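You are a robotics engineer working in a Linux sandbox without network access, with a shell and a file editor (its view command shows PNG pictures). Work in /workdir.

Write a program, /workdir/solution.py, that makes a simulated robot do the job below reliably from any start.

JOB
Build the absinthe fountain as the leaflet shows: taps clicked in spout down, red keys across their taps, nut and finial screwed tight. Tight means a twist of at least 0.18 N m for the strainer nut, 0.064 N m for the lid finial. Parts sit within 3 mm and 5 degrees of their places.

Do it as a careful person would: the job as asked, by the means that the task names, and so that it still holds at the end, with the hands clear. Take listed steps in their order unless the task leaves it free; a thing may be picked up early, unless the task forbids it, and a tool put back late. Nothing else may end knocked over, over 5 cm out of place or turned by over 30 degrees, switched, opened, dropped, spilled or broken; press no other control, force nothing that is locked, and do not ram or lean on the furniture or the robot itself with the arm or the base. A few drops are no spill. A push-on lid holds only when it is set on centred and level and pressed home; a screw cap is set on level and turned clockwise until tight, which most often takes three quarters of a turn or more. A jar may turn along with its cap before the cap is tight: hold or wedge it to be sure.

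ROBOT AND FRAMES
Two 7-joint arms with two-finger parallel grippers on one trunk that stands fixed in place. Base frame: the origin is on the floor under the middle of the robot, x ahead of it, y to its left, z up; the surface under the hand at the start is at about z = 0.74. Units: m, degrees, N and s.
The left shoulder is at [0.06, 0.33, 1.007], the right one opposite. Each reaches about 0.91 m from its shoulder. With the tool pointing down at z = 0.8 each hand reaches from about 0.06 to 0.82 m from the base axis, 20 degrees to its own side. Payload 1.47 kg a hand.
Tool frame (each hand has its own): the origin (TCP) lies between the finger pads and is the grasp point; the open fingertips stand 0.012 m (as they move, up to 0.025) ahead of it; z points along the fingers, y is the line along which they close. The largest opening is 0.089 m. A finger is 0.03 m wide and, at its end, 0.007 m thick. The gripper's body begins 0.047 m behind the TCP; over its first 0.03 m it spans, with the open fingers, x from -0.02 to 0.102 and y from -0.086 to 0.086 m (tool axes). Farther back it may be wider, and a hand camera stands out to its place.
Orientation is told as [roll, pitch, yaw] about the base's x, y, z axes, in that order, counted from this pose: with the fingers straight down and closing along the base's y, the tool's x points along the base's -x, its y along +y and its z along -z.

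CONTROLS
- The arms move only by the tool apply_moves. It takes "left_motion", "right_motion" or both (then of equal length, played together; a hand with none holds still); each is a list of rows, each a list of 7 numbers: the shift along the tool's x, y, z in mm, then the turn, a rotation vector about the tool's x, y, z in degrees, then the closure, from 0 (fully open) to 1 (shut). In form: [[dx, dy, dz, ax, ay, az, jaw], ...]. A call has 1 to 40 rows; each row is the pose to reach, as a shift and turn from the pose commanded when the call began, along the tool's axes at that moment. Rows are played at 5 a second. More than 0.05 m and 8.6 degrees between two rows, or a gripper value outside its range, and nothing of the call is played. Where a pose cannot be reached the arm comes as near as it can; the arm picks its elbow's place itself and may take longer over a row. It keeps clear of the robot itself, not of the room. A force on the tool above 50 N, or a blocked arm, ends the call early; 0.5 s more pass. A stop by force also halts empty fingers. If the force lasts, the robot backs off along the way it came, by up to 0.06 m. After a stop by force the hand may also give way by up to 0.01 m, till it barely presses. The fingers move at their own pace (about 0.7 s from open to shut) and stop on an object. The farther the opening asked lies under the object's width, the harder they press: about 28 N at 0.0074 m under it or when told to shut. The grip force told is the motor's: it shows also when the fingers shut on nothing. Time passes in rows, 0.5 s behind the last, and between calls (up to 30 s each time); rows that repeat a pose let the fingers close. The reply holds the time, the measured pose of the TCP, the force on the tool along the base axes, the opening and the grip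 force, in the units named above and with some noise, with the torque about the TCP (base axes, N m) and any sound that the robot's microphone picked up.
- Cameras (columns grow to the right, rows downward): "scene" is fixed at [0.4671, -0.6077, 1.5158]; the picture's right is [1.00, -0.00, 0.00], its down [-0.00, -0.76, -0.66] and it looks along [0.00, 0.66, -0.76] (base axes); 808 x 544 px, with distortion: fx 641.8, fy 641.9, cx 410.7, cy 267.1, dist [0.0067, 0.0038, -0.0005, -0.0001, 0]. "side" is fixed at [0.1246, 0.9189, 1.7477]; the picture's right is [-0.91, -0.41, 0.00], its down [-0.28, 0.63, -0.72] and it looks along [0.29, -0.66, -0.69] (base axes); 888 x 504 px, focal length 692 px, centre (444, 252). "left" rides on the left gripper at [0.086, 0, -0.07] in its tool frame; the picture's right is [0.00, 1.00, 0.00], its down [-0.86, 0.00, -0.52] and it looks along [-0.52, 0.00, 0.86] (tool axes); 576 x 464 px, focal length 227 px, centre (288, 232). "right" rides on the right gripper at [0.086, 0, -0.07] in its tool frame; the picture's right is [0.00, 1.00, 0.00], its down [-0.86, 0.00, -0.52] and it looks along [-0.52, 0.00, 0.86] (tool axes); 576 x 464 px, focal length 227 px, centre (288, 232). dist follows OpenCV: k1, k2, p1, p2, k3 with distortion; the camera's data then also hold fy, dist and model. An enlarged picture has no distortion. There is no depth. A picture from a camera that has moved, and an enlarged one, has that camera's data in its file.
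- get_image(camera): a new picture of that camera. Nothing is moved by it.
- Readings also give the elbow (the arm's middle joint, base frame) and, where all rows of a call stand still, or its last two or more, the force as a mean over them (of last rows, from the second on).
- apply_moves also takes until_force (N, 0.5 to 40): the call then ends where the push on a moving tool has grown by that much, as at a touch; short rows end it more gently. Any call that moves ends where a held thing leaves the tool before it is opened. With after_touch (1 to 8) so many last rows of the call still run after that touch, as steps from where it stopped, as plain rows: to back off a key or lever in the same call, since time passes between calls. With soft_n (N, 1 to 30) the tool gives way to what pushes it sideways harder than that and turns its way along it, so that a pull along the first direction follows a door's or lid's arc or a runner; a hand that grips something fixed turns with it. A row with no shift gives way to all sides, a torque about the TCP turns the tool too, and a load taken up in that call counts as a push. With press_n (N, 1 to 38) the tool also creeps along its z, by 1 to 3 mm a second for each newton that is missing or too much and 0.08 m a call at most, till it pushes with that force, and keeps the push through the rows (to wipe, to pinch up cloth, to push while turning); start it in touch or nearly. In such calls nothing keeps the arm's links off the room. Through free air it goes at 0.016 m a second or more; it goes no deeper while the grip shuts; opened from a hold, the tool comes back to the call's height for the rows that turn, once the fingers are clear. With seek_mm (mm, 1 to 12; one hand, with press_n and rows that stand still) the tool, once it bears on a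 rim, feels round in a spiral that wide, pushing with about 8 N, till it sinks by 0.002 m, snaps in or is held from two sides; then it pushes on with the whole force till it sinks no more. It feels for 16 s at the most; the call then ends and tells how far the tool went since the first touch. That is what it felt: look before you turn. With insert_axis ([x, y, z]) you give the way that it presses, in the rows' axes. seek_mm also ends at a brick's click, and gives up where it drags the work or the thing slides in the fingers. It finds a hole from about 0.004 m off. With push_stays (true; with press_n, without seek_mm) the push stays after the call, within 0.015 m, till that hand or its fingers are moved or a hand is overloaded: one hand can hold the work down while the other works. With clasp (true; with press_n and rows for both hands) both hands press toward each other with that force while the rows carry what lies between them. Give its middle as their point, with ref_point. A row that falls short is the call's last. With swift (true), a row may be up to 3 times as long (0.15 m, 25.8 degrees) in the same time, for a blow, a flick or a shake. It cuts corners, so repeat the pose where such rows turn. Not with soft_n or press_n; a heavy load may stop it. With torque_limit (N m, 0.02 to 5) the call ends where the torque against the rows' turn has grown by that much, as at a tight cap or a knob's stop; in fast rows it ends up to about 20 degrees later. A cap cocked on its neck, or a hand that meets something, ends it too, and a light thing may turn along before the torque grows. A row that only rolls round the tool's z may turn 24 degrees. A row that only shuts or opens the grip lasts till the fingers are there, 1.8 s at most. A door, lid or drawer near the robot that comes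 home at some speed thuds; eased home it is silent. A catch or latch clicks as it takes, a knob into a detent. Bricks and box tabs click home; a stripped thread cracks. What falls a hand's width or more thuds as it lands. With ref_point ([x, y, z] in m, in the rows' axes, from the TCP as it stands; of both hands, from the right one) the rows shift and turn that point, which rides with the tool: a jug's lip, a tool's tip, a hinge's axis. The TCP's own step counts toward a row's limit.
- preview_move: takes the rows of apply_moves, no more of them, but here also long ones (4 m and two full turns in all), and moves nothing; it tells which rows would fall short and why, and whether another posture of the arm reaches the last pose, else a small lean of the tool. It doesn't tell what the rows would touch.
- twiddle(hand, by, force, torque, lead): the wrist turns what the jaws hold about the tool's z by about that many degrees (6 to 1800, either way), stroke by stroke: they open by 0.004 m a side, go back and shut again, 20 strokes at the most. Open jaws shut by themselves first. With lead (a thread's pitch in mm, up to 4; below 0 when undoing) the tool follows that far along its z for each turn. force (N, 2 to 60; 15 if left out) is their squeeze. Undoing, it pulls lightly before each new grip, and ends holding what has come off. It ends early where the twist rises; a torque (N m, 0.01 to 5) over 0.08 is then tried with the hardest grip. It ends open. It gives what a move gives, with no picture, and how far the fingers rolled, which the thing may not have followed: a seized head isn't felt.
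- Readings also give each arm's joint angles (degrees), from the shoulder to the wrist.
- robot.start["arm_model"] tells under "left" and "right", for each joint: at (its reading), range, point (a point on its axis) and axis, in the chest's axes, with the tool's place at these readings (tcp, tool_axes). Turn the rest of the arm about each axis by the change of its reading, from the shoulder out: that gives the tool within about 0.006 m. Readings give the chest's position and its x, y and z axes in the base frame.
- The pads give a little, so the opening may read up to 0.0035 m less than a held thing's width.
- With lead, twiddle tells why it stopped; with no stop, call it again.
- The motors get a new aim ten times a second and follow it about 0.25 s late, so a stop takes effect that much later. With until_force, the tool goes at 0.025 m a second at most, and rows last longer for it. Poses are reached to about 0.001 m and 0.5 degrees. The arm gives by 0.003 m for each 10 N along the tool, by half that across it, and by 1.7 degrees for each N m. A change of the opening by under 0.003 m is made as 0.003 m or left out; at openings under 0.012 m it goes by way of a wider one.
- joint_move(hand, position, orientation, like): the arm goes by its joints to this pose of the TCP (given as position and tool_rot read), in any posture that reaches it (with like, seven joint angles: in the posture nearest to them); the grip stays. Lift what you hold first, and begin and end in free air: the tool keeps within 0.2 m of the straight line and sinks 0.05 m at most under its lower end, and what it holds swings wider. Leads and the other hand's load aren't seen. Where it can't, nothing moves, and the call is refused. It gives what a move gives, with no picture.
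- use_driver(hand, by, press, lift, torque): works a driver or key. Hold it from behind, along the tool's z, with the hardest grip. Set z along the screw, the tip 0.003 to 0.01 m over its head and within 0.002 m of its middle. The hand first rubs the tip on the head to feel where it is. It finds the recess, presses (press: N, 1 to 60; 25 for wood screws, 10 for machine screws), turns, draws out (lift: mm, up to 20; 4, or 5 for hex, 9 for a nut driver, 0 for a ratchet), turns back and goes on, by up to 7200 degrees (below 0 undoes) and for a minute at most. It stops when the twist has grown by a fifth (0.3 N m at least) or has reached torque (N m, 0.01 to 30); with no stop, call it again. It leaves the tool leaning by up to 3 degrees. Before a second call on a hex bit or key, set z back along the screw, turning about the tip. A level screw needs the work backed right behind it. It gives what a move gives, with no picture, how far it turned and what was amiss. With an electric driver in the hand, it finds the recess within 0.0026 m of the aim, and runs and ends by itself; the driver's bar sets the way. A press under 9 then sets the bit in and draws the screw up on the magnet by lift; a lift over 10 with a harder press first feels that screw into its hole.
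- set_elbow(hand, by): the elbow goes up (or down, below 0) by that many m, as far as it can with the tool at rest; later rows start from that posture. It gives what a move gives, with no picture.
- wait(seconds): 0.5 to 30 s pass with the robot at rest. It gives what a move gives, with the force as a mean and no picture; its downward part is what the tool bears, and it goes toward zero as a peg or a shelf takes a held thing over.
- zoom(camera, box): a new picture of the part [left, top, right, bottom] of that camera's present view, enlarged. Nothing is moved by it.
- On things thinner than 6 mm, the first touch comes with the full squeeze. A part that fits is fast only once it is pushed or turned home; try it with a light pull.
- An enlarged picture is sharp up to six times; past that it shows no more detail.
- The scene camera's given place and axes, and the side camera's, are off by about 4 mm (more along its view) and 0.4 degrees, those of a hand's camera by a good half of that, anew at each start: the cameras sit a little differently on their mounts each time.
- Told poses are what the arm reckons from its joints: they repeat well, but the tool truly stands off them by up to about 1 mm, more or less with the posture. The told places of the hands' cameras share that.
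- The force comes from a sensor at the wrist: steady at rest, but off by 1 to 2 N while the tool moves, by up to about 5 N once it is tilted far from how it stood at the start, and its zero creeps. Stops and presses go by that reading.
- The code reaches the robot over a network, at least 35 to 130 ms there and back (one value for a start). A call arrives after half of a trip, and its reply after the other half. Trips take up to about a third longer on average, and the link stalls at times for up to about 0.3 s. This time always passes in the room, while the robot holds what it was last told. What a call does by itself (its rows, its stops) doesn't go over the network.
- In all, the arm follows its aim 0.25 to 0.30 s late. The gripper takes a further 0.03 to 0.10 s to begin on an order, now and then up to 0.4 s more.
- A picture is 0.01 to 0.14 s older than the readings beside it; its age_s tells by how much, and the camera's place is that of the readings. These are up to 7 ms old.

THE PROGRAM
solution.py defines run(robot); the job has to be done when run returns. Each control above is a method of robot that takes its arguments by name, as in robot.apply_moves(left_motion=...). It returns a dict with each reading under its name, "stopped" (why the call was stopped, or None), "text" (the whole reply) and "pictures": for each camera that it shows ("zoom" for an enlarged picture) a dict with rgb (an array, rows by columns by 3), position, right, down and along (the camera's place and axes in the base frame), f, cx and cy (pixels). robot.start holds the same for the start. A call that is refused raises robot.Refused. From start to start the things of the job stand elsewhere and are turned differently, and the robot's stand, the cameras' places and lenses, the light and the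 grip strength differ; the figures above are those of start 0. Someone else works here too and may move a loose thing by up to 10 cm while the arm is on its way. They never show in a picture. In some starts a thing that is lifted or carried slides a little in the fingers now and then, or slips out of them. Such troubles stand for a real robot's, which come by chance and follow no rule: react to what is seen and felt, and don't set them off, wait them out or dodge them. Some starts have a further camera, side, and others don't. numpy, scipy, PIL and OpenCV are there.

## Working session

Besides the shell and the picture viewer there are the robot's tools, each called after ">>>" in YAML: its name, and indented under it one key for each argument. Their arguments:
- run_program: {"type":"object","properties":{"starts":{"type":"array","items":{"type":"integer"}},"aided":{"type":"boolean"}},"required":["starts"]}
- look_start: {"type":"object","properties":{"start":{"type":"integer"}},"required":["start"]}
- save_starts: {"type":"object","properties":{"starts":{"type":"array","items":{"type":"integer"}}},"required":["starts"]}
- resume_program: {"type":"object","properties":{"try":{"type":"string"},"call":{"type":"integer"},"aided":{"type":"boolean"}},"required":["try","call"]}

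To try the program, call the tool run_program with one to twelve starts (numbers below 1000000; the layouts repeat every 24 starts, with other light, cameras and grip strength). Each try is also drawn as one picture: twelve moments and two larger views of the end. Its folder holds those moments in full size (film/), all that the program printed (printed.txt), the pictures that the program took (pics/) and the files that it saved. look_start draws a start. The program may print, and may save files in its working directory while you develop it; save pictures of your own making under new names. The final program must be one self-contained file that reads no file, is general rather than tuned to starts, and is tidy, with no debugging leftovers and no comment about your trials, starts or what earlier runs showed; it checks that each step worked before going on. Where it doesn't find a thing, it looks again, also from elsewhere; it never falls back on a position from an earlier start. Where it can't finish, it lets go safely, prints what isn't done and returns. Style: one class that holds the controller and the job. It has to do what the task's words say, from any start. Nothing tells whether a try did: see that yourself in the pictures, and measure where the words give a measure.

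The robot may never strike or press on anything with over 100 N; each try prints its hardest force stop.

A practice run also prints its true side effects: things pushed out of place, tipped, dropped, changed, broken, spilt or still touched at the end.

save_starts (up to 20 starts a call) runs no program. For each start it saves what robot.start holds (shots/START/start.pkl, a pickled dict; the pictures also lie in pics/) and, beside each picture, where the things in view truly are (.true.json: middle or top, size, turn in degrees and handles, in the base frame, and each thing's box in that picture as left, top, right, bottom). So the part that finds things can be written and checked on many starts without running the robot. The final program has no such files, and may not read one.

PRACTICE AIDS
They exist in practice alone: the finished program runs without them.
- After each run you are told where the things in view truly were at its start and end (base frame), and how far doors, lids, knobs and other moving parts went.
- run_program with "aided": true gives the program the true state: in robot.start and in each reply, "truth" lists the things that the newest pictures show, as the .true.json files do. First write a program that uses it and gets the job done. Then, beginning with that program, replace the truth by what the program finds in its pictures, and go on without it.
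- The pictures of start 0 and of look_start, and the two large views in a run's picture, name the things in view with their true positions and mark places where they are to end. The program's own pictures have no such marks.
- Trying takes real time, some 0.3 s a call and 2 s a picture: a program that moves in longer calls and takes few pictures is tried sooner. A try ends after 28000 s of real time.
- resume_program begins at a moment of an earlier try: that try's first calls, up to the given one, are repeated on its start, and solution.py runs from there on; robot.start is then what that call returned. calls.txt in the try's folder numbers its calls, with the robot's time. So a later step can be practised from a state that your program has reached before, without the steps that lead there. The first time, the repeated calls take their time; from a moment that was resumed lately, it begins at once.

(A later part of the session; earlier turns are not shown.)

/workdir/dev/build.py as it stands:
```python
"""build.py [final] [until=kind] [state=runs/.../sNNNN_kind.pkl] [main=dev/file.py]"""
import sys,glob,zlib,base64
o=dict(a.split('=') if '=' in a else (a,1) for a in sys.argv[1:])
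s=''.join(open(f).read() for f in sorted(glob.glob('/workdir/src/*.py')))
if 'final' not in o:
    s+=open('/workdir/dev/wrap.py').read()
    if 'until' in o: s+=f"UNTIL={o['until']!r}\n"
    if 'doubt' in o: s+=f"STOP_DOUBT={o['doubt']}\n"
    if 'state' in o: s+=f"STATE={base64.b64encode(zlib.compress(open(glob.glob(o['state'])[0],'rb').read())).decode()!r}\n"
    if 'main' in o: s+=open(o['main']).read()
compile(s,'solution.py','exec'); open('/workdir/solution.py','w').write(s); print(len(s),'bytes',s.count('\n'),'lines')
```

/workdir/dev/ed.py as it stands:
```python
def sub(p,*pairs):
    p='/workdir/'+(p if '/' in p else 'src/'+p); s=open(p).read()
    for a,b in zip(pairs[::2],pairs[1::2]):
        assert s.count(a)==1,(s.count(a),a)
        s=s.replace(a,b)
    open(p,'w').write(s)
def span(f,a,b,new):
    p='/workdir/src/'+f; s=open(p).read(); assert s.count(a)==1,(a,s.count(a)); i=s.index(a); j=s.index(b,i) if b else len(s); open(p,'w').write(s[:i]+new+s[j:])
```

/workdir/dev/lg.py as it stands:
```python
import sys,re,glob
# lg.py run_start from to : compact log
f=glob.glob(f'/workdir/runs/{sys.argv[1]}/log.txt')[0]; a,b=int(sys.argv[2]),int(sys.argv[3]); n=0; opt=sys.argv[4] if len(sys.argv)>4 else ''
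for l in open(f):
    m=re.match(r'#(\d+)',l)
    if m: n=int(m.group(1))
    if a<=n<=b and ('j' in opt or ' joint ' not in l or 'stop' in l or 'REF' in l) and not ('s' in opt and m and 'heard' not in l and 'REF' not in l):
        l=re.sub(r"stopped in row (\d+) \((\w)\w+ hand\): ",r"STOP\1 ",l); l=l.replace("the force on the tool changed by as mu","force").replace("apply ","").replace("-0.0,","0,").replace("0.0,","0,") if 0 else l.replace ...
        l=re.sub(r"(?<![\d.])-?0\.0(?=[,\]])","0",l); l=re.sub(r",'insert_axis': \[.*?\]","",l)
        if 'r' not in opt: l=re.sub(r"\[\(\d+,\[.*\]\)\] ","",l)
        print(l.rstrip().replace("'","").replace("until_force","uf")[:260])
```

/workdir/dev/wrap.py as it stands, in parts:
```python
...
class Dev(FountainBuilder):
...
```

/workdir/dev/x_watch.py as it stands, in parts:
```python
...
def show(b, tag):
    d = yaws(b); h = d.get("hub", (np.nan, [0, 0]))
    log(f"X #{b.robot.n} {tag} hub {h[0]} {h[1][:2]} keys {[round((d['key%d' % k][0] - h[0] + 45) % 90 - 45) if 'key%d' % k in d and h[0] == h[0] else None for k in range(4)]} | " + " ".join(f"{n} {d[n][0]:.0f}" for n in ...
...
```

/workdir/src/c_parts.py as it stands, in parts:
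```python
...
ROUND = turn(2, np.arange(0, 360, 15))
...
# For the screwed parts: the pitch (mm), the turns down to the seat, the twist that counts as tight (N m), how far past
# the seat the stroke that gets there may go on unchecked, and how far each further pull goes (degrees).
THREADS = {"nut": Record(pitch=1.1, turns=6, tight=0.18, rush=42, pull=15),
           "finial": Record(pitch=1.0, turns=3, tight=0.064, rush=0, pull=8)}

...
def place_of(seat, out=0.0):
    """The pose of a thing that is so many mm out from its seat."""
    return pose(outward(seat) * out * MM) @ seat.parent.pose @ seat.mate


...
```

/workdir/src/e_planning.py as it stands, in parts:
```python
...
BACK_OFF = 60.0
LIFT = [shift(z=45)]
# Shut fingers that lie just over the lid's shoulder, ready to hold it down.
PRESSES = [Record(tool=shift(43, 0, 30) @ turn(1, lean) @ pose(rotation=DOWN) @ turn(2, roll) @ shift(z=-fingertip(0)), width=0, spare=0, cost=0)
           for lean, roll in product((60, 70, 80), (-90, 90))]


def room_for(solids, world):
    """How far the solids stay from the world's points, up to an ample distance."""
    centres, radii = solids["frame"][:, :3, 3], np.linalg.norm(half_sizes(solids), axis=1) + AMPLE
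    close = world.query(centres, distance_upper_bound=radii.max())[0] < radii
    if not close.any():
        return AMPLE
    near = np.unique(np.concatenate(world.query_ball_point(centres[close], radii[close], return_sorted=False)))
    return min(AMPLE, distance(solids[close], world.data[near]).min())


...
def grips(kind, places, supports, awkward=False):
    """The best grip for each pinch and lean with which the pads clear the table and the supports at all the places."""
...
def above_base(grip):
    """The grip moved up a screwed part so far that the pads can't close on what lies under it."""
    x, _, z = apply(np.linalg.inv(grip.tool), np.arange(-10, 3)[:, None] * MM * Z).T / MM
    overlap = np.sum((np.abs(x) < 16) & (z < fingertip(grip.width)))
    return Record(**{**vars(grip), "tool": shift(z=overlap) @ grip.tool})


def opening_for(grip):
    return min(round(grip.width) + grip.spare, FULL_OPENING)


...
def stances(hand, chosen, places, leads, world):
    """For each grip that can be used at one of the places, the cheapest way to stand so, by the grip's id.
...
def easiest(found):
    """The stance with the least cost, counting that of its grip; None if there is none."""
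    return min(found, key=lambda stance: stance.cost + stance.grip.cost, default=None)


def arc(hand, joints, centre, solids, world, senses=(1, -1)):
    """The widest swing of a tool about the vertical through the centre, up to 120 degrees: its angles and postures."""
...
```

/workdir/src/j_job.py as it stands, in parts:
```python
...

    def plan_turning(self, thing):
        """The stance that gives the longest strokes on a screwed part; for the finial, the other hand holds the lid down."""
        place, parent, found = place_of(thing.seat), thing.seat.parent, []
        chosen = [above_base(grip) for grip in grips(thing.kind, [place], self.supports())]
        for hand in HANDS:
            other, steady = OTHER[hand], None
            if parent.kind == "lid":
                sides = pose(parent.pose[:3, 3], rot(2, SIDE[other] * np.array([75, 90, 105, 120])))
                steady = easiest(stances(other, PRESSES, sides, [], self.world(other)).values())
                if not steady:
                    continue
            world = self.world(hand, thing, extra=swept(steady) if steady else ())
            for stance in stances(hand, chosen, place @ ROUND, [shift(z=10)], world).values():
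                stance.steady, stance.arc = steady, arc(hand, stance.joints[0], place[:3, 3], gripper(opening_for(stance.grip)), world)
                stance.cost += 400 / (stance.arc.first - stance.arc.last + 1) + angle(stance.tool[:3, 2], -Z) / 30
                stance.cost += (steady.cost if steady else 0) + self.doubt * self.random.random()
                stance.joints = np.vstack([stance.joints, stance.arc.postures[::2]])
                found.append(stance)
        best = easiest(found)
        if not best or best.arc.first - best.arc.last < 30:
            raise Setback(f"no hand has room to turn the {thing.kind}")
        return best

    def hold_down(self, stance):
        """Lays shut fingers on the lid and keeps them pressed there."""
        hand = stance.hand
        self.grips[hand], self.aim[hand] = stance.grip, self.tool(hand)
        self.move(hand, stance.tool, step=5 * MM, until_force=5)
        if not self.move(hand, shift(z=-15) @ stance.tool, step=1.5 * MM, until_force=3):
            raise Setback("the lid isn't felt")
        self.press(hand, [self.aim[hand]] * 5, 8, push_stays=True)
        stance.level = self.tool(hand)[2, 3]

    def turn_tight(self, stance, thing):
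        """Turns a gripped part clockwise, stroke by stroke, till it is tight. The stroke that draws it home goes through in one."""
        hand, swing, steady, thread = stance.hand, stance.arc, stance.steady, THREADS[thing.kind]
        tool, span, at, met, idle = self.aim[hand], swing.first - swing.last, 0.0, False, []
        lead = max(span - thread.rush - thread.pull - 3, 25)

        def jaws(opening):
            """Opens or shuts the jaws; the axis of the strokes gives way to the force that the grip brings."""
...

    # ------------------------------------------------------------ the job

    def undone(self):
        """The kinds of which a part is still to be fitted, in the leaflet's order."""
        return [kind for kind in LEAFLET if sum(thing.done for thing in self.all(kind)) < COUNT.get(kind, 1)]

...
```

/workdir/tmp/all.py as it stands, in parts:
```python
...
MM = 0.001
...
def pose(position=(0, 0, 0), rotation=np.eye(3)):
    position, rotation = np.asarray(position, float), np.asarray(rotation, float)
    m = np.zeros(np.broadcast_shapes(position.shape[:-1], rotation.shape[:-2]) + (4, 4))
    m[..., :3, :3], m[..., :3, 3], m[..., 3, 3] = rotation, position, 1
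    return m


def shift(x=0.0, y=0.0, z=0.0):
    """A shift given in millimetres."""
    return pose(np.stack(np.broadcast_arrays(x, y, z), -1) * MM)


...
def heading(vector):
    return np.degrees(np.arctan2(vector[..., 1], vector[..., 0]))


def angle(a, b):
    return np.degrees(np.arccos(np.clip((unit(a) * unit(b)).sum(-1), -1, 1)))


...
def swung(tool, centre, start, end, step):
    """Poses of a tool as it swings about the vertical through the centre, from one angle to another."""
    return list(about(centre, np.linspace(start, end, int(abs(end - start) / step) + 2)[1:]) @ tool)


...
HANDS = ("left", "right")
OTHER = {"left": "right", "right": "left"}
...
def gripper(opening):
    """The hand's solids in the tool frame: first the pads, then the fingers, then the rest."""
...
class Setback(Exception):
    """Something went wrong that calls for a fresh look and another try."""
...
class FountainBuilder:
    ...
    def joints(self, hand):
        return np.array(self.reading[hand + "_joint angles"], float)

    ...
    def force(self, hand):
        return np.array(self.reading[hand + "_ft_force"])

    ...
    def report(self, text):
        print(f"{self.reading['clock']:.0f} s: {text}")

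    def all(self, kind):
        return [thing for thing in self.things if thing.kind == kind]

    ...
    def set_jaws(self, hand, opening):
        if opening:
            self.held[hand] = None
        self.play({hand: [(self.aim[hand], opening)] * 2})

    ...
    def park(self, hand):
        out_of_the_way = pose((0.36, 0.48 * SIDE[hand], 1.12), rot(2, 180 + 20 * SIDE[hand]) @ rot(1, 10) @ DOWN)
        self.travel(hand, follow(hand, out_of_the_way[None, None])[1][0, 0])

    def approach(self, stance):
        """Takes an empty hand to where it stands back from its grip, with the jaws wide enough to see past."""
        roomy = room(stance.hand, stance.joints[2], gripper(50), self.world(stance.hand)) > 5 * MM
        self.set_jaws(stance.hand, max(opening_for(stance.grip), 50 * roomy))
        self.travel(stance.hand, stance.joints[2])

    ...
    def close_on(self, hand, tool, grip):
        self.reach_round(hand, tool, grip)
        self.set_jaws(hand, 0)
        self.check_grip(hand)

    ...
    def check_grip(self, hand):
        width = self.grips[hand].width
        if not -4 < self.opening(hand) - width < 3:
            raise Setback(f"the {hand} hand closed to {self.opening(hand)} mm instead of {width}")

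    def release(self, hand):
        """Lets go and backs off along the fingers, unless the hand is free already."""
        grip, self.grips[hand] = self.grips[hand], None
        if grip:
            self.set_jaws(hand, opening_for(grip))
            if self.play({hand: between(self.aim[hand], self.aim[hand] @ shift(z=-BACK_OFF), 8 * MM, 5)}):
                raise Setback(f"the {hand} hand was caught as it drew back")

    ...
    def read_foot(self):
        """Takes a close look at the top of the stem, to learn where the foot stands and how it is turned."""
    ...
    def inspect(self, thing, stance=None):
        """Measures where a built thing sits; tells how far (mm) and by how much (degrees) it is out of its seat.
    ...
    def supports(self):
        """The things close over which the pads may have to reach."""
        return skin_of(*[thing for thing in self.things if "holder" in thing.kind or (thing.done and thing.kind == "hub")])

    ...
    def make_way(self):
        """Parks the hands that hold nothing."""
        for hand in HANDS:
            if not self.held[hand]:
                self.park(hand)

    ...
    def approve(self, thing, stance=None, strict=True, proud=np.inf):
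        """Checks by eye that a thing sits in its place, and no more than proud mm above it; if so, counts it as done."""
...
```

```bash
cd /workdir/dev && cat > e1.py <<'EOF'
from ed import *
span("j_job.py", "    def plan_turning(self, thing):", "    # ------------------------------------------------------------ the job", '''    def plan_turning(self, thing):
        """The stance that gives long strokes on a screwed part, with the hand as upright as can be."""
        place, found = place_of(thing.seat), []
        chosen = [above_base(grip) for grip in grips(thing.kind, [place], self.supports())]
        for hand in HANDS:
            world = self.world(hand, thing)
            for stance in stances(hand, chosen, place @ ROUND, [shift(z=10)], world).values():
                stance.arc = arc(hand, stance.joints[0], place[:3, 3], gripper(opening_for(stance.grip)), world)
                stance.cost += 400 / (stance.arc.first - stance.arc.last + 1) + angle(stance.tool[:3, 2], -Z) / 30
                stance.cost += self.doubt * self.random.random()
                stance.joints = np.vstack([stance.joints, stance.arc.postures[::2]])
                found.append(stance)
        best = easiest(found)
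        if not best or best.arc.first - best.arc.last < 30:
            raise Setback(f"no hand has room to turn the {thing.kind}")
        return best

    def bear(self, hand, force):
        """Shifts a hand that grips something fixed till it feels this force. Gives the shift."""
        before, along = self.aim[hand], self.aim[hand][:3, 2]
        for _ in range(3):
            missing = force - self.force(hand)
            if np.linalg.norm(missing) < 1.2:
                break
            self.play({hand: [pose(-0.18 * MM * (missing + along * (along @ missing))) @ self.aim[hand]] * 3})
        return self.aim[hand] @ np.linalg.inv(before)

    def turn_tight(self, stance, thing):
        """Turns a gripped part clockwise, stroke by stroke, till it is tight.

        The nut's stroke that draws it home goes through in one. The finial's last strokes bear down, which holds the lid.
        """
        hand, swing, thread = stance.hand, stance.arc, THREADS[thing.kind]
        tool, span, at, met, idle, down = self.aim[hand], swing.first - swing.last, 0.0, False, [], np.eye(4)
        lead = max(span - thread.rush - thread.pull - 3, 25)

        def jaws(opening):
            """Opens or shuts the jaws; the axis of the strokes gives way to the force that the grip brings."""
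            before = self.force(hand)
            self.set_jaws(hand, opening)
            return pose(0.15 * MM * (before - self.force(hand)) * (1 if opening else -1))

        def ease():
            if thread.push:
                self.play({hand: [np.linalg.inv(down) @ self.aim[hand]] * 2})

        for _ in range(int(720 * thread.turns / span) + 8):
            ahead = 360 * thread.turns - thing.turned
            home = met or (thread.rush and -15 < ahead < lead + 5)
            if home:
                by = min(span, thread.pull if met else ahead + thread.rush)
            else:
                by = min(span, ahead - lead) if thread.rush and ahead > 0 else span
            near = met or ahead - by < 45
            if not (met and at - by >= swing.last):
                ease()
                change = jaws(opening_for(stance.grip))
                idle.append((1, at / 100, self.twist(hand, thing)))
                self.play({hand: swung(tool, thing.pose[:3, 3], at, swing.first, 22)}, swift=True)
                idle.append((1, swing.first / 100, self.twist(hand, thing)))
                free = self.force(hand)
                change, at = jaws(0) @ change, swing.first
                tool, thing.pose = change @ tool, change @ thing.pose
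                self.check_grip(hand)
                down = self.bear(hand, free + thread.push * Z) if thread.push and near else np.eye(4)
            lower = shift(z=-thread.pitch * np.clip(ahead, 0, by) / 360)
            tool, thing.pose = lower @ tool, lower @ thing.pose
            options = {"swift": True} if home else {"torque_limit": 1.2 * thread.tight if near else 0.22}
            stopped = self.play({hand: [down @ row for row in swung(tool, thing.pose[:3, 3], at, at - by, 22 if home else 8.4)]}, **options)
            reached = heading(self.aim[hand][:3, :3] @ tool[0, :3])
            zero = np.linalg.lstsq(np.array(idle)[:, :2], np.array(idle)[:, 2], rcond=0.05)[0] @ (1, reached / 100)
            twist = self.twist(hand, thing) - zero
            thing.turned, at = thing.turned + at - reached, reached
            if home and twist > 1.1 * thread.tight + 0.04:
                self.report(f"the {thing.kind} is tight at {twist:.2f} N m")
                ease()
                return
            met = twist > 0.15 or (ahead - by < 45 and (stopped or twist > 0.3 * thread.tight + 0.025))
        raise Setback(f"the {thing.kind} doesn't get tight")

    def tighten(self, thing):
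        """Screws a part home that sits on its stud."""
        stance = self.plan_turning(thing)
        planned = place_of(thing.seat)[:3, 3]
        self.approach(stance)
        self.inspect(thing, stance)
        self.park(OTHER[stance.hand])
        self.close_on(stance.hand, pose(thing.pose[:3, 3] - planned) @ stance.tool, stance.grip)
        self.turn_tight(stance, thing)
        self.release(stance.hand)
        all_turns = thing.turned > 360 * THREADS[thing.kind].turns - 60
        if not self.approve(thing, stance, strict=False, proud=(1.4 if all_turns else 0.5) + self.doubt / 3):
            raise Setback(f"the {thing.kind} is tight before it is home")
        if not self.undone():
            for key in self.all("key"):
                key.done = False
        self.read_foot()

''')
span("e_planning.py", "# Shut fingers that lie just over", "\n\n\ndef room_for", "")
sub("e_planning.py", "LIFT = [shift(z=45)]\n\n\n\n", "LIFT = [shift(z=45)]\n\n\n")
sub("c_parts.py", '''# the seat the stroke that gets there may go on unchecked, and how far each further pull goes (degrees).''',
'''# the seat the stroke that gets there may go on unchecked, how far each further pull goes (degrees), and how hard
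# the hand bears down at the end (N).''', "rush=42, pull=15)", "rush=42, pull=15, push=0)", "rush=0, pull=8)", "rush=0, pull=8, push=10)")
EOF
python3 e1.py && rm e1.py; cat > x_fin.py <<'EOF'
exec(open('/workdir/dev/x_watch.py').read().split("def hook")[0]) if False else None
EOF
python3 - <<'EOF'
s=open('/workdir/dev/x_watch.py').read().split("def hook")[0]
s+='''
_play = Dev.play
def play(self, ways, **o):
    r = _play(self, ways, **o)
    if self.watching and any(self.jaws[h] == 0 for h in ways) and (o or False) and "until_force" not in o: show(self, "stroke")
    return r
Dev.play = play; Dev.watching = False
def main(b):
    b.watching = True
    b.make_way(); b.tighten(b.all("finial")[0]); show(b, "end")
'''
open('/workdir/dev/x_fin.py','w').write(s)
EOF
cd .. && python3 dev/build.py state=runs/058_start37/s1140_finial.pkl main=dev/x_fin.py
```

```text
208270 bytes 2464 lines
```

>>> resume_program:
  try: "058_start37"
  call: 1167
  aided: true

```text
start 37: the program ran to its end; ended at 2410 s after 155 calls; force stops 0; side effects: af finial is still touched; picture: runs/059_start37/film.png
truly, at the start (base frame, m): stem sleeve middle [0.758, -0.362, 0.79], turned -139.0 degrees; tap hub middle [0.75, -0.127, 0.755], turned -100.0 degrees; tap key middle [0.361, -0.176, 0.756], turned 137.0 degrees; tap key middle [0.686, -0.166, 0.756], turned -154.0 degrees; tap key middle [0.522, -0.138, 0.756], turned -18.0 degrees; tap key middle [0.506, -0.176, 0.756], turned 158.0 degrees; bowl seal middle [0.482, -0.274, 0.744], turned 98.0 degrees; fountain bowl middle [0.712, 0.137, 0.782], turned -70.0 degrees; fountain lid middle [0.542, 0.268, 0.765], turned 178.0 degrees; drip tap middle [0.476, 0.127, 0.761], turned -100.0 degrees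; drip tap middle [0.467, 0.076, 0.761], turned -100.0 degrees; drip tap middle [0.458, 0.024, 0.761], turned -100.0 degrees; drip tap middle [0.449, -0.027, 0.761], turned -100.0 degrees; strainer nut middle [0.623, -0.293, 0.752], turned -115.0 degrees; lid finial middle [0.437, -0.35, 0.751], turned -170.0 degrees; tap holder middle [0.468, 0.049, 0.748], turned -100.0 degrees
truly, at the end (base frame, m): stem sleeve middle [0.62, -0.06, 0.83], turned -113.0 degrees; tap hub middle [0.62, -0.06, 0.895], turned -1.0 degrees; tap key middle [0.62, 0.011, 0.906], turned -1.0 degrees; tap key middle [0.691, -0.061, 0.906], turned 89.0 degrees; tap key middle [0.619, -0.131, 0.906], turned 178.0 degrees; tap key middle [0.548, -0.059, 0.906], turned -85.0 degrees; bowl seal middle [0.62, -0.06, 0.914], turned -8.0 degrees; fountain bowl middle [0.62, -0.06, 0.961], turned -82.0 degrees; fountain lid middle [0.62, -0.058, 1.022], turned -79.0 degrees; drip tap middle [0.62, 0.0, 0.889], turned 179.0 degrees; drip tap middle [0.56, -0.059, 0.889], turned -91.0 degrees; drip tap middle [0.619, -0.119, 0.889], turned -1.0 degrees; drip tap middle [0.679, -0.06, 0.889], turned 89.0 degrees; strainer nut middle [0.62, -0.06, 0.957], turned -53.0 degrees; lid finial middle [0.62, -0.058, 1.053], turned -9.0 degrees; carrying post middle [0.42, 0.385, 0.825], turned 90.0 degrees
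ile "solution.py", line 2252, in turn_tight
    raise Setback(f"the {thing.kind} doesn't get tight")
<run_path>.Setback: the finial doesn't get tight

calls 1269 real 2460 cpu 11
```

```bash
cd /workdir; grep "^X\|^==\|twist" runs/059_start37/log.txt | head -60; python3 dev/lg.py 059_start37 1140 1200 | cut -c1-220 | head -90
```

```text
== turning right lean 10 arc 40..-80 cost 4.6
X #1167 stroke hub 0.0 [0.62, -0.06] keys [-1, -1, 5, -2] | sleeve -113 bowl -81 nut -53 lid 151 finial 96
   twist 0.012 from 0
X #1172 stroke hub 0.0 [0.62, -0.06] keys [-1, -1, 5, -2] | sleeve -113 bowl -81 nut -53 lid 79 finial -24
   twist 0.010 from 120
X #1177 stroke hub 0.0 [0.62, -0.06] keys [-1, -1, 5, -2] | sleeve -113 bowl -81 nut -53 lid -2 finial -144
   twist 0.010 from 240
X #1182 stroke hub 0.0 [0.62, -0.06] keys [-1, -1, 5, -2] | sleeve -113 bowl -81 nut -53 lid -65 finial 96
   twist -0.010 from 360
X #1187 stroke hub 0.0 [0.62, -0.06] keys [-1, -1, 5, -2] | sleeve -113 bowl -81 nut -53 lid -151 finial -24
   twist 0.001 from 480
X #1192 stroke hub 0.0 [0.62, -0.06] keys [-1, -1, 5, -2] | sleeve -113 bowl -81 nut -53 lid -153 finial -145
   twist 0.023 from 600
X #1197 stroke hub 0.0 [0.62, -0.06] keys [-1, -1, 5, -2] | sleeve -113 bowl -81 nut -53 lid 115 finial 95
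   twist 0.021 from 720
X #1202 stroke hub 0.0 [0.62, -0.06] keys [-1, -1, 5, -2] | sleeve -113 bowl -81 nut -53 lid 34 finial -25
   twist 0.001 from 840
X #1210 stroke hub 0.0 [0.62, -0.06] keys [-1, -1, 5, -2] | sleeve -113 bowl -81 nut -53 lid 33 finial -145
   twist 0.011 from 960
X #1218 stroke hub 0.0 [0.62, -0.06] keys [-1, -1, 5, -2] | sleeve -113 bowl -81 nut -53 lid 32 finial 95
   twist 0.018 from 1080
X #1226 stroke hub 0.0 [0.62, -0.06] keys [-1, -1, 5, -2] | sleeve -113 bowl -81 nut -53 lid 30 finial -24
   twist 0.016 from 1200
X #1234 stroke hub 0.0 [0.62, -0.06] keys [-1, -1, 5, -2] | sleeve -113 bowl -81 nut -53 lid 30 finial -145
   twist 0.002 from 1320
X #1242 stroke hub 0.0 [0.62, -0.06] keys [-1, -1, 5, -2] | sleeve -113 bowl -81 nut -53 lid 17 finial 95
   twist 0.051 from 1440
X #1250 stroke hub 0.0 [0.62, -0.06] keys [-1, -1, 5, -2] | sleeve -113 bowl -81 nut -53 lid 14 finial 88
   twist 0.060 from 1560
X #1258 stroke hub 0.0 [0.62, -0.06] keys [-1, -1, 5, -2] | sleeve -113 bowl -81 nut -53 lid 2 finial 76
   twist 0.034 from 1568
X #1259 stroke hub 0.0 [0.62, -0.06] keys [-1, -1, 5, -2] | sleeve -113 bowl -81 nut -53 lid -5 finial 68
   twist 0.102 from 1580
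X #1260 stroke hub 0.0 [0.62, -0.06] keys [-1, -1, 5, -2] | sleeve -113 bowl -82 nut -53 lid -13 finial 60
   twist 0.091 from 1588
X #1261 stroke hub 0.0 [0.62, -0.06] keys [-1, -1, 5, -2] | sleeve -113 bowl -82 nut -53 lid -19 finial 52
   twist 0.111 from 1596
X #1262 stroke hub 0.0 [0.62, -0.06] keys [-1, -1, 5, -2] | sleeve -113 bowl -82 nut -53 lid -26 finial 45
   twist 0.102 from 1604
X #1263 stroke hub 0.0 [0.62, -0.06] keys [-1, -1, 5, -2] | sleeve -113 bowl -82 nut -53 lid -34 finial 37
   twist 0.091 from 1612
X #1264 stroke hub 0.0 [0.62, -0.06] keys [-1, -1, 5, -2] | sleeve -113 bowl -82 nut -53 lid -40 finial 29
   twist 0.114 from 1620
X #1265 stroke hub -1.0 [0.62, -0.06] keys [0, 0, 6, -1] | sleeve -113 bowl -82 nut -53 lid -48 finial 22
   twist 0.111 from 1628
X #1266 stroke hub -1.0 [0.62, -0.06] keys [0, 0, 6, -1] | sleeve -113 bowl -82 nut -53 lid -56 finial 14
   twist 0.093 from 1636
X #1267 stroke hub -1.0 [0.62, -0.06] keys [0, 0, 6, -1] | sleeve -113 bowl -82 nut -53 lid -64 finial 6
   twist 0.081 from 1644
X #1268 stroke hub -1.0 [0.62, -0.06] keys [0, 0, 6, -1] | sleeve -113 bowl -82 nut -53 lid -72 finial -2
   twist 0.093 from 1652
X #1269 stroke hub -1.0 [0.62, -0.06] keys [0, 0, 6, -1] | sleeve -113 bowl -82 nut -53 lid -79 finial -9
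   twist 0.072 from 1660
== turning right lean 10 arc 40..-80 cost 4.6
#1147 2219.5  r p=[359.8,-480.2,1120.3] r=[-0.1,9.8,159.9] F=[0.9,-0.5,1.0] M=[0.07,0.15,0.01] w=50.3
   m1155_88_foot q=0.86/301 d=[-0.6,0.4,-1.3] r=[0,0,0] q=0.86/200 d=[-0.7,0.8,-5.6] r=[0,0.2,-0.1]
   inspect finial [0.1 0.  3.2] [ 0.2 -0.3 -0.3]
#1158 2238.5  r p=[611.2,-68.4,1120.4] r=[-0.2,10.1,-135.3] F=[0.8,-0.2,1.0] M=[0.01,0.15,0.03] w=50.3
#1159 2239.7  r p=[611.5,-68.4,1119.9] r=[-0.2,10.1,-135.3] F=[0.9,-0.2,0.7] M=[0.01,0.14,0.02] w=37.2
#1160 2242.3 {uf: 6} r p=[617.6,-62.9,1073.2] r=[-0.2,10.0,-135.2] F=[0.9,-0.2,0.9] M=[0.01,0.16,0.03] w=37.2
#1161 2243.7 {uf: 6} r p=[618.5,-61.6,1065.6] r=[-0.2,10.1,-135.3] F=[1.0,-0.4,1.1] M=[0.03,0.17,0.02] w=37.2
#1162 2244.9  r p=[618.4,-61.6,1065.4] r=[-0.2,10.1,-135.3] F=[0.7,-0.4,0.9] M=[0.03,0.15,0.02] w=22.8
#1163 2245.9  r p=[618.4,-61.6,1065.4] r=[-0.2,10.1,-135.3] F=[0.5,-0.2,0.9] M=[0,0.13,0.01] w=22.8
#1164 2247.1  r p=[618.4,-61.6,1065.4] r=[-0.2,10.1,-135.3] F=[0.8,-0.5,0.9] M=[0.05,0.13,0.02] w=36.7
#1165 2248.2 {swift: True} r p=[620.3,-62.4,1065.4] r=[0.1,10.0,-95.1] F=[1.0,-0.2,0.7] M=[0,0.15,0.02] w=36.7
#1166 2249.4  r p=[620.0,-63.2,1066.2] r=[0.1,10.0,-95.2] F=[0.8,-0.4,1.8] M=[0,0.1,0.03] w=22.8
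#1167 2253.0 {torque_limit: 0.22} r p=[618.3,-58.7,1066.0] r=[0,10.1,144.3] F=[-0.1,-1.0,3.5] M=[0.1,0.16,0.01] w=22.8
X #1167 stroke hub 0.0 [0.62, -0.06] keys [-1, -1, 5, -2] | sleeve -113 bowl -81 nut -53 lid 151 finial 96
   twist 0.012 from 0
#1168 2254.1  r p=[618.3,-58.7,1066.0] r=[0,10.1,144.3] F=[0,-0.9,3.7] M=[0.09,0.18,0.01] w=22.8
#1169 2255.5  r p=[618.2,-58.8,1065.6] r=[0,10.1,144.7] F=[0.8,-0.4,1.0] M=[0.08,0.14,0] w=37.2
#1170 2257.3 {swift: True} r p=[620.6,-62.4,1066.0] r=[0.2,9.9,-95.1] F=[1.0,-0.1,1.6] M=[-0.02,0.15,0.05] w=37.2
#1171 2258.8  r p=[620.6,-62.3,1065.5] r=[0.1,9.9,-95.1] F=[0.6,-0.2,1.2] M=[0,0.12,0.04] w=22.4
#1172 2262.3 {torque_limit: 0.22} r p=[618.0,-58.6,1065.3] r=[0,9.9,144.6] F=[0.7,-0.6,0.7] M=[0.06,0.14,0.01] w=22.4
X #1172 stroke hub 0.0 [0.62, -0.06] keys [-1, -1, 5, -2] | sleeve -113 bowl -81 nut -53 lid 79 finial -24
   twist 0.010 from 120
#1173 2263.4  r p=[618.0,-58.5,1065.3] r=[0,9.9,144.6] F=[0.9,-0.3,0.9] M=[0.06,0.13,-0.01] w=22.4
#1174 2264.7  r p=[618.0,-58.5,1065.4] r=[0,9.9,144.6] F=[0.6,-0.3,0.8] M=[0.05,0.11,0] w=36.7
#1175 2266.4 {swift: True} r p=[620.1,-62.3,1066.3] r=[0.2,10.0,-95.1] F=[0.8,0.1,1.2] M=[-0.04,0.12,0.03] w=36.7
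#1176 2267.9  r p=[620.2,-62.5,1065.3] r=[0.1,10.0,-95.3] F=[0.9,-0.3,1.1] M=[0.02,0.14,0.04] w=22.8
#1177 2271.5 {torque_limit: 0.22} r p=[617.8,-58.6,1065.5] r=[0.1,10.0,144.4] F=[0.8,-0.5,0.9] M=[0.06,0.11,0.01] w=22.8
X #1177 stroke hub 0.0 [0.62, -0.06] keys [-1, -1, 5, -2] | sleeve -113 bowl -81 nut -53 lid -2 finial -144
   twist 0.010 from 240
#1178 2272.6  r p=[617.9,-58.6,1065.5] r=[0.1,10.0,144.5] F=[0.5,-0.3,1.0] M=[0.06,0.12,-0.01] w=22.8
#1179 2273.8  r p=[617.9,-58.6,1065.5] r=[0.1,10.0,144.5] F=[0.7,-0.3,0.8] M=[0.06,0.12,0] w=37.2
#1180 2275.7 {swift: True} r p=[620.2,-63.0,1065.5] r=[0.1,9.9,-95.0] F=[0.6,-0.3,1.0] M=[0,0.09,0.02] w=37.2
#1181 2276.9  r p=[620.1,-62.8,1065.5] r=[0.1,10.0,-95.2] F=[0.7,-0.5,1.7] M=[-0.01,0.1,0.03] w=22.8
#1182 2280.6 {torque_limit: 0.22} r p=[618.0,-58.0,1065.1] r=[0,10.0,144.6] F=[0.8,-0.5,1.2] M=[0.08,0.22,-0.01] w=22.8
X #1182 stroke hub 0.0 [0.62, -0.06] keys [-1, -1, 5, -2] | sleeve -113 bowl -81 nut -53 lid -65 finial 96
   twist -0.010 from 360
#1183 2281.7  r p=[618.0,-58.4,1065.1] r=[0,10.0,144.7] F=[1.0,-0.3,1.0] M=[0.07,0.19,-0.01] w=22.8
#1184 2282.9  r p=[618.0,-58.4,1065.1] r=[0,10.0,144.7] F=[0.7,-0.5,1.0] M=[0.09,0.13,0] w=36.7
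#1185 2284.7 {swift: True} r p=[620.3,-62.8,1065.6] r=[-0.1,10.1,-95.1] F=[0.8,-0.1,1.0] M=[-0.01,0.13,0.03] w=36.7
#1186 2286.1  r p=[620.6,-63.2,1064.8] r=[-0.2,10.1,-95.2] F=[1.0,-0.3,1.0] M=[0,0.13,0.04] w=22.4
#1187 2289.7 {torque_limit: 0.22} r p=[617.7,-58.7,1064.9] r=[-0.2,10.1,144.4] F=[0.6,-0.8,1.1] M=[0.05,0.11,0] w=22.4
X #1187 stroke hub 0.0 [0.62, -0.06] keys [-1, -1, 5, -2] | sleeve -113 bowl -81 nut -53 lid -151 finial -24
   twist 0.001 from 480
#1188 2290.8  r p=[617.6,-58.5,1064.9] r=[-0.2,10.1,144.5] F=[0.8,-0.6,0.9] M=[0.05,0.1,-0.01] w=22.4
#1189 2292.0  r p=[617.7,-58.5,1065.0] r=[-0.2,10.1,144.5] F=[0.9,-0.4,0.9] M=[0.07,0.15,0] w=36.7
#1190 2293.8 {swift: True} r p=[620.3,-62.0,1064.5] r=[0.1,10.0,-95.2] F=[0.6,0,1.1] M=[-0.02,0.1,0.03] w=36.7
#1191 2295.0  r p=[619.9,-62.9,1065.4] r=[0.1,10.0,-95.3] F=[0.7,-1.0,3.4] M=[0.02,0.15,0.03] w=22.8
#1192 2298.6 {torque_limit: 0.22} r p=[618.1,-59.2,1065.3] r=[0,10.1,144.4] F=[0.1,-1.2,3.6] M=[0.09,0.17,0.02] w=22.8
X #1192 stroke hub 0.0 [0.62, -0.06] keys [-1, -1, 5, -2] | sleeve -113 bowl -81 nut -53 lid -153 finial -145
   twist 0.023 from 600
#1193 2299.7  r p=[618.2,-59.1,1065.3] r=[0,10.1,144.4] F=[0.1,-1.2,3.7] M=[0.1,0.18,0.02] w=22.8
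#1194 2300.9  r p=[618.6,-58.4,1064.2] r=[0,10.1,144.4] F=[0.8,-0.3,0.9] M=[0.06,0.14,0] w=37.2
#1195 2302.9 {swift: True} r p=[620.1,-63.8,1065.1] r=[0,10.3,-95.2] F=[0.7,-0.8,1.5] M=[0.06,0.11,0.03] w=37.2
#1196 2304.3  r p=[620.0,-62.5,1064.7] r=[0,10.1,-95.4] F=[0.5,-0.6,1.0] M=[0.05,0.12,0.03] w=22.8
#1197 2307.9 {torque_limit: 0.22} r p=[618.0,-58.8,1064.8] r=[0,10.1,144.5] F=[0.7,-0.7,1.2] M=[0.09,0.14,0.02] w=22.8
X #1197 stroke hub 0.0 [0.62, -0.06] keys [-1, -1, 5, -2] | sleeve -113 bowl -81 nut -53 lid 115 finial 95
   twist 0.021 from 720
#1198 2309.0  r p=[617.9,-58.6,1064.8] r=[-0.1,10.1,144.6] F=[0.9,-0.5,1.1] M=[0.09,0.13,0] w=22.8
#1199 2310.2  r p=[617.9,-58.6,1064.8] r=[-0.1,10.1,144.6] F=[0.8,-0.4,1.2] M=[0.09,0.15,0] w=36.7
#1200 2312.0 {swift: True} r p=[620.0,-63.1,1064.5] r=[0.3,10.2,-95.1] F=[0.9,-0.5,1.1] M=[0.04,0.13,0.03] w=36.7
```

```bash
cd /workdir; wc -l src/*; cat src/i_seating.py
```

```text
   252 src/a_geometry.py
   132 src/b_robot.py
   159 src/c_parts.py
   161 src/d_vision.py
   217 src/d_wide.py
   238 src/e_planning.py
   226 src/f_builder.py
   231 src/g_looking.py
   279 src/h_handling.py
   188 src/i_seating.py
   266 src/j_job.py
  2349 total

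    # ------------------------------------------------------------ seating

    def seat_pose(self, plan, out=0.0):
        """The tool pose that has the held thing so many mm out from its seat."""
        return place_of(plan.seat, out) @ SYMMETRY[plan.thing.kind][plan.put.index] @ np.linalg.inv(self.held[plan.put.hand].offset)

    def short(self, plan):
        """How many mm the held thing is short of its seat."""
        return (self.tool(plan.put.hand) - self.seat_pose(plan))[:3, 3] @ outward(plan.seat) / MM

    def meeting(self, thing, parent):
        """The points of a thing and of its parent that lie near each other, and the parent's solids there."""
        own, theirs = skin_of(thing), skin_of(parent)
        gaps = cKDTree(own).query(theirs)[0]
        theirs = theirs[gaps < gaps.min() + 45 * MM]
        gaps = cKDTree(theirs).query(own)[0]
        near = distance(solids_of(parent), theirs).min(1) < 3 * MM
        return own[gaps < gaps.min() + 30 * MM], theirs, SHAPES[parent.kind][near]

    def line_up(self, plan):
        """Brings the held thing before its seat and corrects it by what the cameras see.

        The bowl and the nut go by the hub, for the stud hardly shows through the glass.
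        """
        hand, seat, thing = plan.put.hand, plan.seat, plan.thing
        hold, above = self.held[hand], self.aim[hand]
        parent = self.all("hub")[0] if thing.kind in ("bowl", "nut") else seat.parent
        if self.move(hand, self.seat_pose(plan, seat.hover + 2), step=4 * MM, until_force=4):
            self.move(hand, above)
        for _ in range(3):
            own, theirs, solids = self.meeting(thing, parent)
            views = self.look_round(plan.put, [(thing, own), (parent, theirs)], np.vstack([skin_of(thing), theirs]), 2)
            self.read_hold(hand, views, parent, solids)
            if self.shaky(hand):
                raise Setback(f"the {thing.kind} has slid in the fingers")
            goal = self.seat_pose(plan, seat.hover)
            d, r = difference(thing.pose, goal @ hold.offset)
            self.move(hand, goal, step=4 * MM, swing=3)
            if np.linalg.norm(d) < 6 * MM and np.linalg.norm(r) < 5:
                return
        raise Setback(f"the {thing.kind} can't be lined up")

    def feed(self, plan, force, slack, out=-6.0):
        """Moves the held thing in till it meets this force. If that is over slack mm short of its seat, tries a little to each side."""
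        hand, hold = plan.put.hand, self.held[plan.put.hand]
        across = np.linalg.svd(outward(plan.seat)[None])[2][1:]
        rings = np.vstack([np.zeros(3), circle(0.9 * MM, 0, MM), circle(1.8 * MM, 0, 1.1 * MM), np.zeros(3)])
        least, steps = np.inf, []
        while True:
            self.move(hand, self.seat_pose(plan, out), step=2 * MM, until_force=force)
            short = self.short(plan)
            if short <= slack:
                return
            if short < least - 2.5:
                least, steps = short, list(np.diff(rings[:, :2], axis=0) @ across)
            if not steps:
                raise Setback(f"the {plan.thing.kind} stops {short:.0f} mm short of its seat")
            back = self.seat_pose(plan, short + 2.5)
            hold.offset = pose(-steps.pop(0) @ back[:3, :3]) @ hold.offset
            self.play({hand: [back, self.seat_pose(plan, short + 2.5)]})

    def draw_back(self, plan):
        """Draws the held thing back from its seat with no more than a light pull. Tells whether it came."""
        hand, seat = plan.put.hand, plan.seat
        for _ in range(2):
            left = seat.hover - self.short(plan)
            if left < 2 or not self.move(hand, pose(outward(seat) * left * MM) @ self.aim[hand], step=1.5 * MM, until_force=4):
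                self.move(hand, pose(Z * seat.rise * MM) @ self.seat_pose(plan, seat.hover), step=5 * MM)
                return True
        return False

    def click_in(self, plan):
        """Pushes a tap into its socket till it snaps, while the other hand holds the stem against the push."""
        hand, backing, out = plan.put.hand, plan.backing, outward(plan.seat)
        other, snaps = backing.hand, self.snaps
        self.feed(plan, 3, 8, 5)
        self.approach(backing)
        stud = skin_of(self.foot)
        body = make_body(SHAPES["foot"], self.foot.pose, (2, 2, 0.6), 0)
        self.measure([self.picture(other, stud[stud[:, 2] > TABLE + 0.16])], [self.foot], [body])
        self.close_on(other, pose(body.pose[:3, 3], backing.place[:3, :3]) @ backing.grip.tool, backing.grip)
        start, zero = self.tool(hand), {h: self.force(h) for h in HANDS}
        for _ in range(40):
            push, brace = (self.force(h) - zero[h] for h in (hand, other))
            if self.snaps > snaps or push @ out > 44:
                break
            step = np.interp(push @ out, (25, 35), (1.5, 0.7)) * MM * out
            drift = (start - self.tool(hand))[:3, 3]
            steps = {hand: 0.7 * (drift - out * (drift @ out)) - step, other: 0.2 * MM * (0.86 * push + brace) + 0.7 * step * (push @ out > 2)}
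            if self.play({h: [pose(steps[h]) @ self.aim[h]] * 2 for h in HANDS}):
                break
        self.relax(*HANDS)
        self.release(other)
        if self.snaps == snaps:
            raise Setback("the tap doesn't click")

    def press(self, hand, rows, force, **options):
        """Plays rows while the hand pushes straight down."""
        self.play({hand: rows}, press_n=force, insert_axis=(-self.aim[hand][2, :3]).tolist(), **options)

    def start_thread(self, plan):
        """Sets a screwed part on its stud and gives it a first turn under a light push, so that the thread takes."""
        hand, thing = plan.put.hand, plan.thing
        self.feed(plan, 4, 13)
        self.park(OTHER[hand])
        centre = thing.pose[:3, 3]
        swing = arc(hand, self.joints(hand), centre, gripper(self.opening(hand)), self.world(hand))
        thing.turned = min(-swing.last, 30)
        self.press(hand, [self.aim[hand]] * 5, 4)
        self.press(hand, swung(self.aim[hand], centre, 0, -thing.turned, 7), 4)
        self.held[hand].offset = np.linalg.inv(self.tool(hand)) @ pose(thing.pose[:3, 3], place_of(plan.seat)[:3, :3])
        plan.put.index = 0
        if plan.seat.parent is self.foot and self.draw_back(plan):
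            raise Setback(f"the {thing.kind}'s thread doesn't take")

    @contextmanager
    def fitting(self, plan):
        """Lets go of a thing once it is fitted. After a setback it takes the thing off again, unless it sits fast."""
        thing, hand = plan.thing, plan.put.hand
        thing.built = False
        try:
            yield
        except Setback as setback:
            self.release(OTHER[hand])
            if not self.held[hand] or self.draw_back(plan):
                raise
            self.report(setback)
        thing.seat, thing.index, thing.built = plan.seat, plan.put.index, True
        self.release(hand)

    def approve(self, thing, stance=None, strict=True, proud=np.inf):
        """Checks by eye that a thing sits in its place, and no more than proud mm above it; if so, counts it as done."""
        gap, askew = self.inspect(thing, stance)
        high = (thing.pose - place_of(thing.seat))[2, 3] / MM
        thing.done = max(gap, askew) < (3 if strict and not self.doubt else 4) and high < proud
        if thing.done:
            thing.pose = place_of(thing.seat) @ SYMMETRY[thing.kind][thing.index]
        self.report(f"the {thing.kind} {'sits' if thing.done else 'is off its seat'}: {gap:.1f} mm, {askew:.1f} degrees")
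        return thing.done

    def bring_home(self, plan):
        """Takes the held thing the last of the way."""
        if plan.thing.kind == "tap":
            self.click_in(plan)
        elif plan.thing.kind in THREADS:
            self.start_thread(plan)
        else:
            self.feed(plan, 6, 3.5 if plan.thing.kind in ("key", "lid") else 7)

    def put_on(self, kind):
        """Brings a part of this kind from the table to its seat."""
        plan = self.fetch(kind)
        self.travel(plan.put.hand, plan.put.joints[-1])
        with self.fitting(plan):
            self.line_up(plan)
            self.bring_home(plan)
        if kind not in THREADS:
            self.approve(plan.thing, None if kind == "key" else plan.put)

    def set_right(self, thing):
        """Grips a part that is off its seat and moves it there, or a good part of the way."""
        thing.pose, thing.index = thing.pose @ np.linalg.inv(SYMMETRY[thing.kind][thing.index]), 0
        out = max((thing.pose - place_of(thing.seat))[:3, 3] @ outward(thing.seat) / MM, 0)
        way = between(thing.pose, place_of(thing.seat, out), 1, 30)
        lead = way[0] @ np.linalg.inv(thing.pose)
        for awkward in (False, True):
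            put = easiest(self.options(thing.kind, grips(thing.kind, [thing.pose], self.supports(), awkward), thing.pose, [lead], thing).values())
            if put:
                break
        plan = put and self.with_backing(Record(thing=thing, seat=thing.seat, put=put, cost=0))
        if not plan:
            raise OutOfReach(f"no hand can get at the {thing.kind}")
        self.approach(put)
        self.grasp(put.hand, thing, put.grip, SYMMETRY[thing.kind][put.index])
        with self.fitting(plan):
            self.move(put.hand, self.seat_pose(plan, out) if len(way) == 1 else lead @ self.aim[put.hand], step=2 * MM, swing=2, until_force=8)
            if len(way) == 1:
                self.bring_home(plan)

    def reseat(self, thing):
        """Looks at a part that may be off its seat, and sets it right while it is."""
        for attempt in range(5):
            if self.approve(thing, strict=attempt < 2):
                return
            self.make_way()
            self.set_right(thing)
        raise Setback(f"the {thing.kind} won't sit")
```

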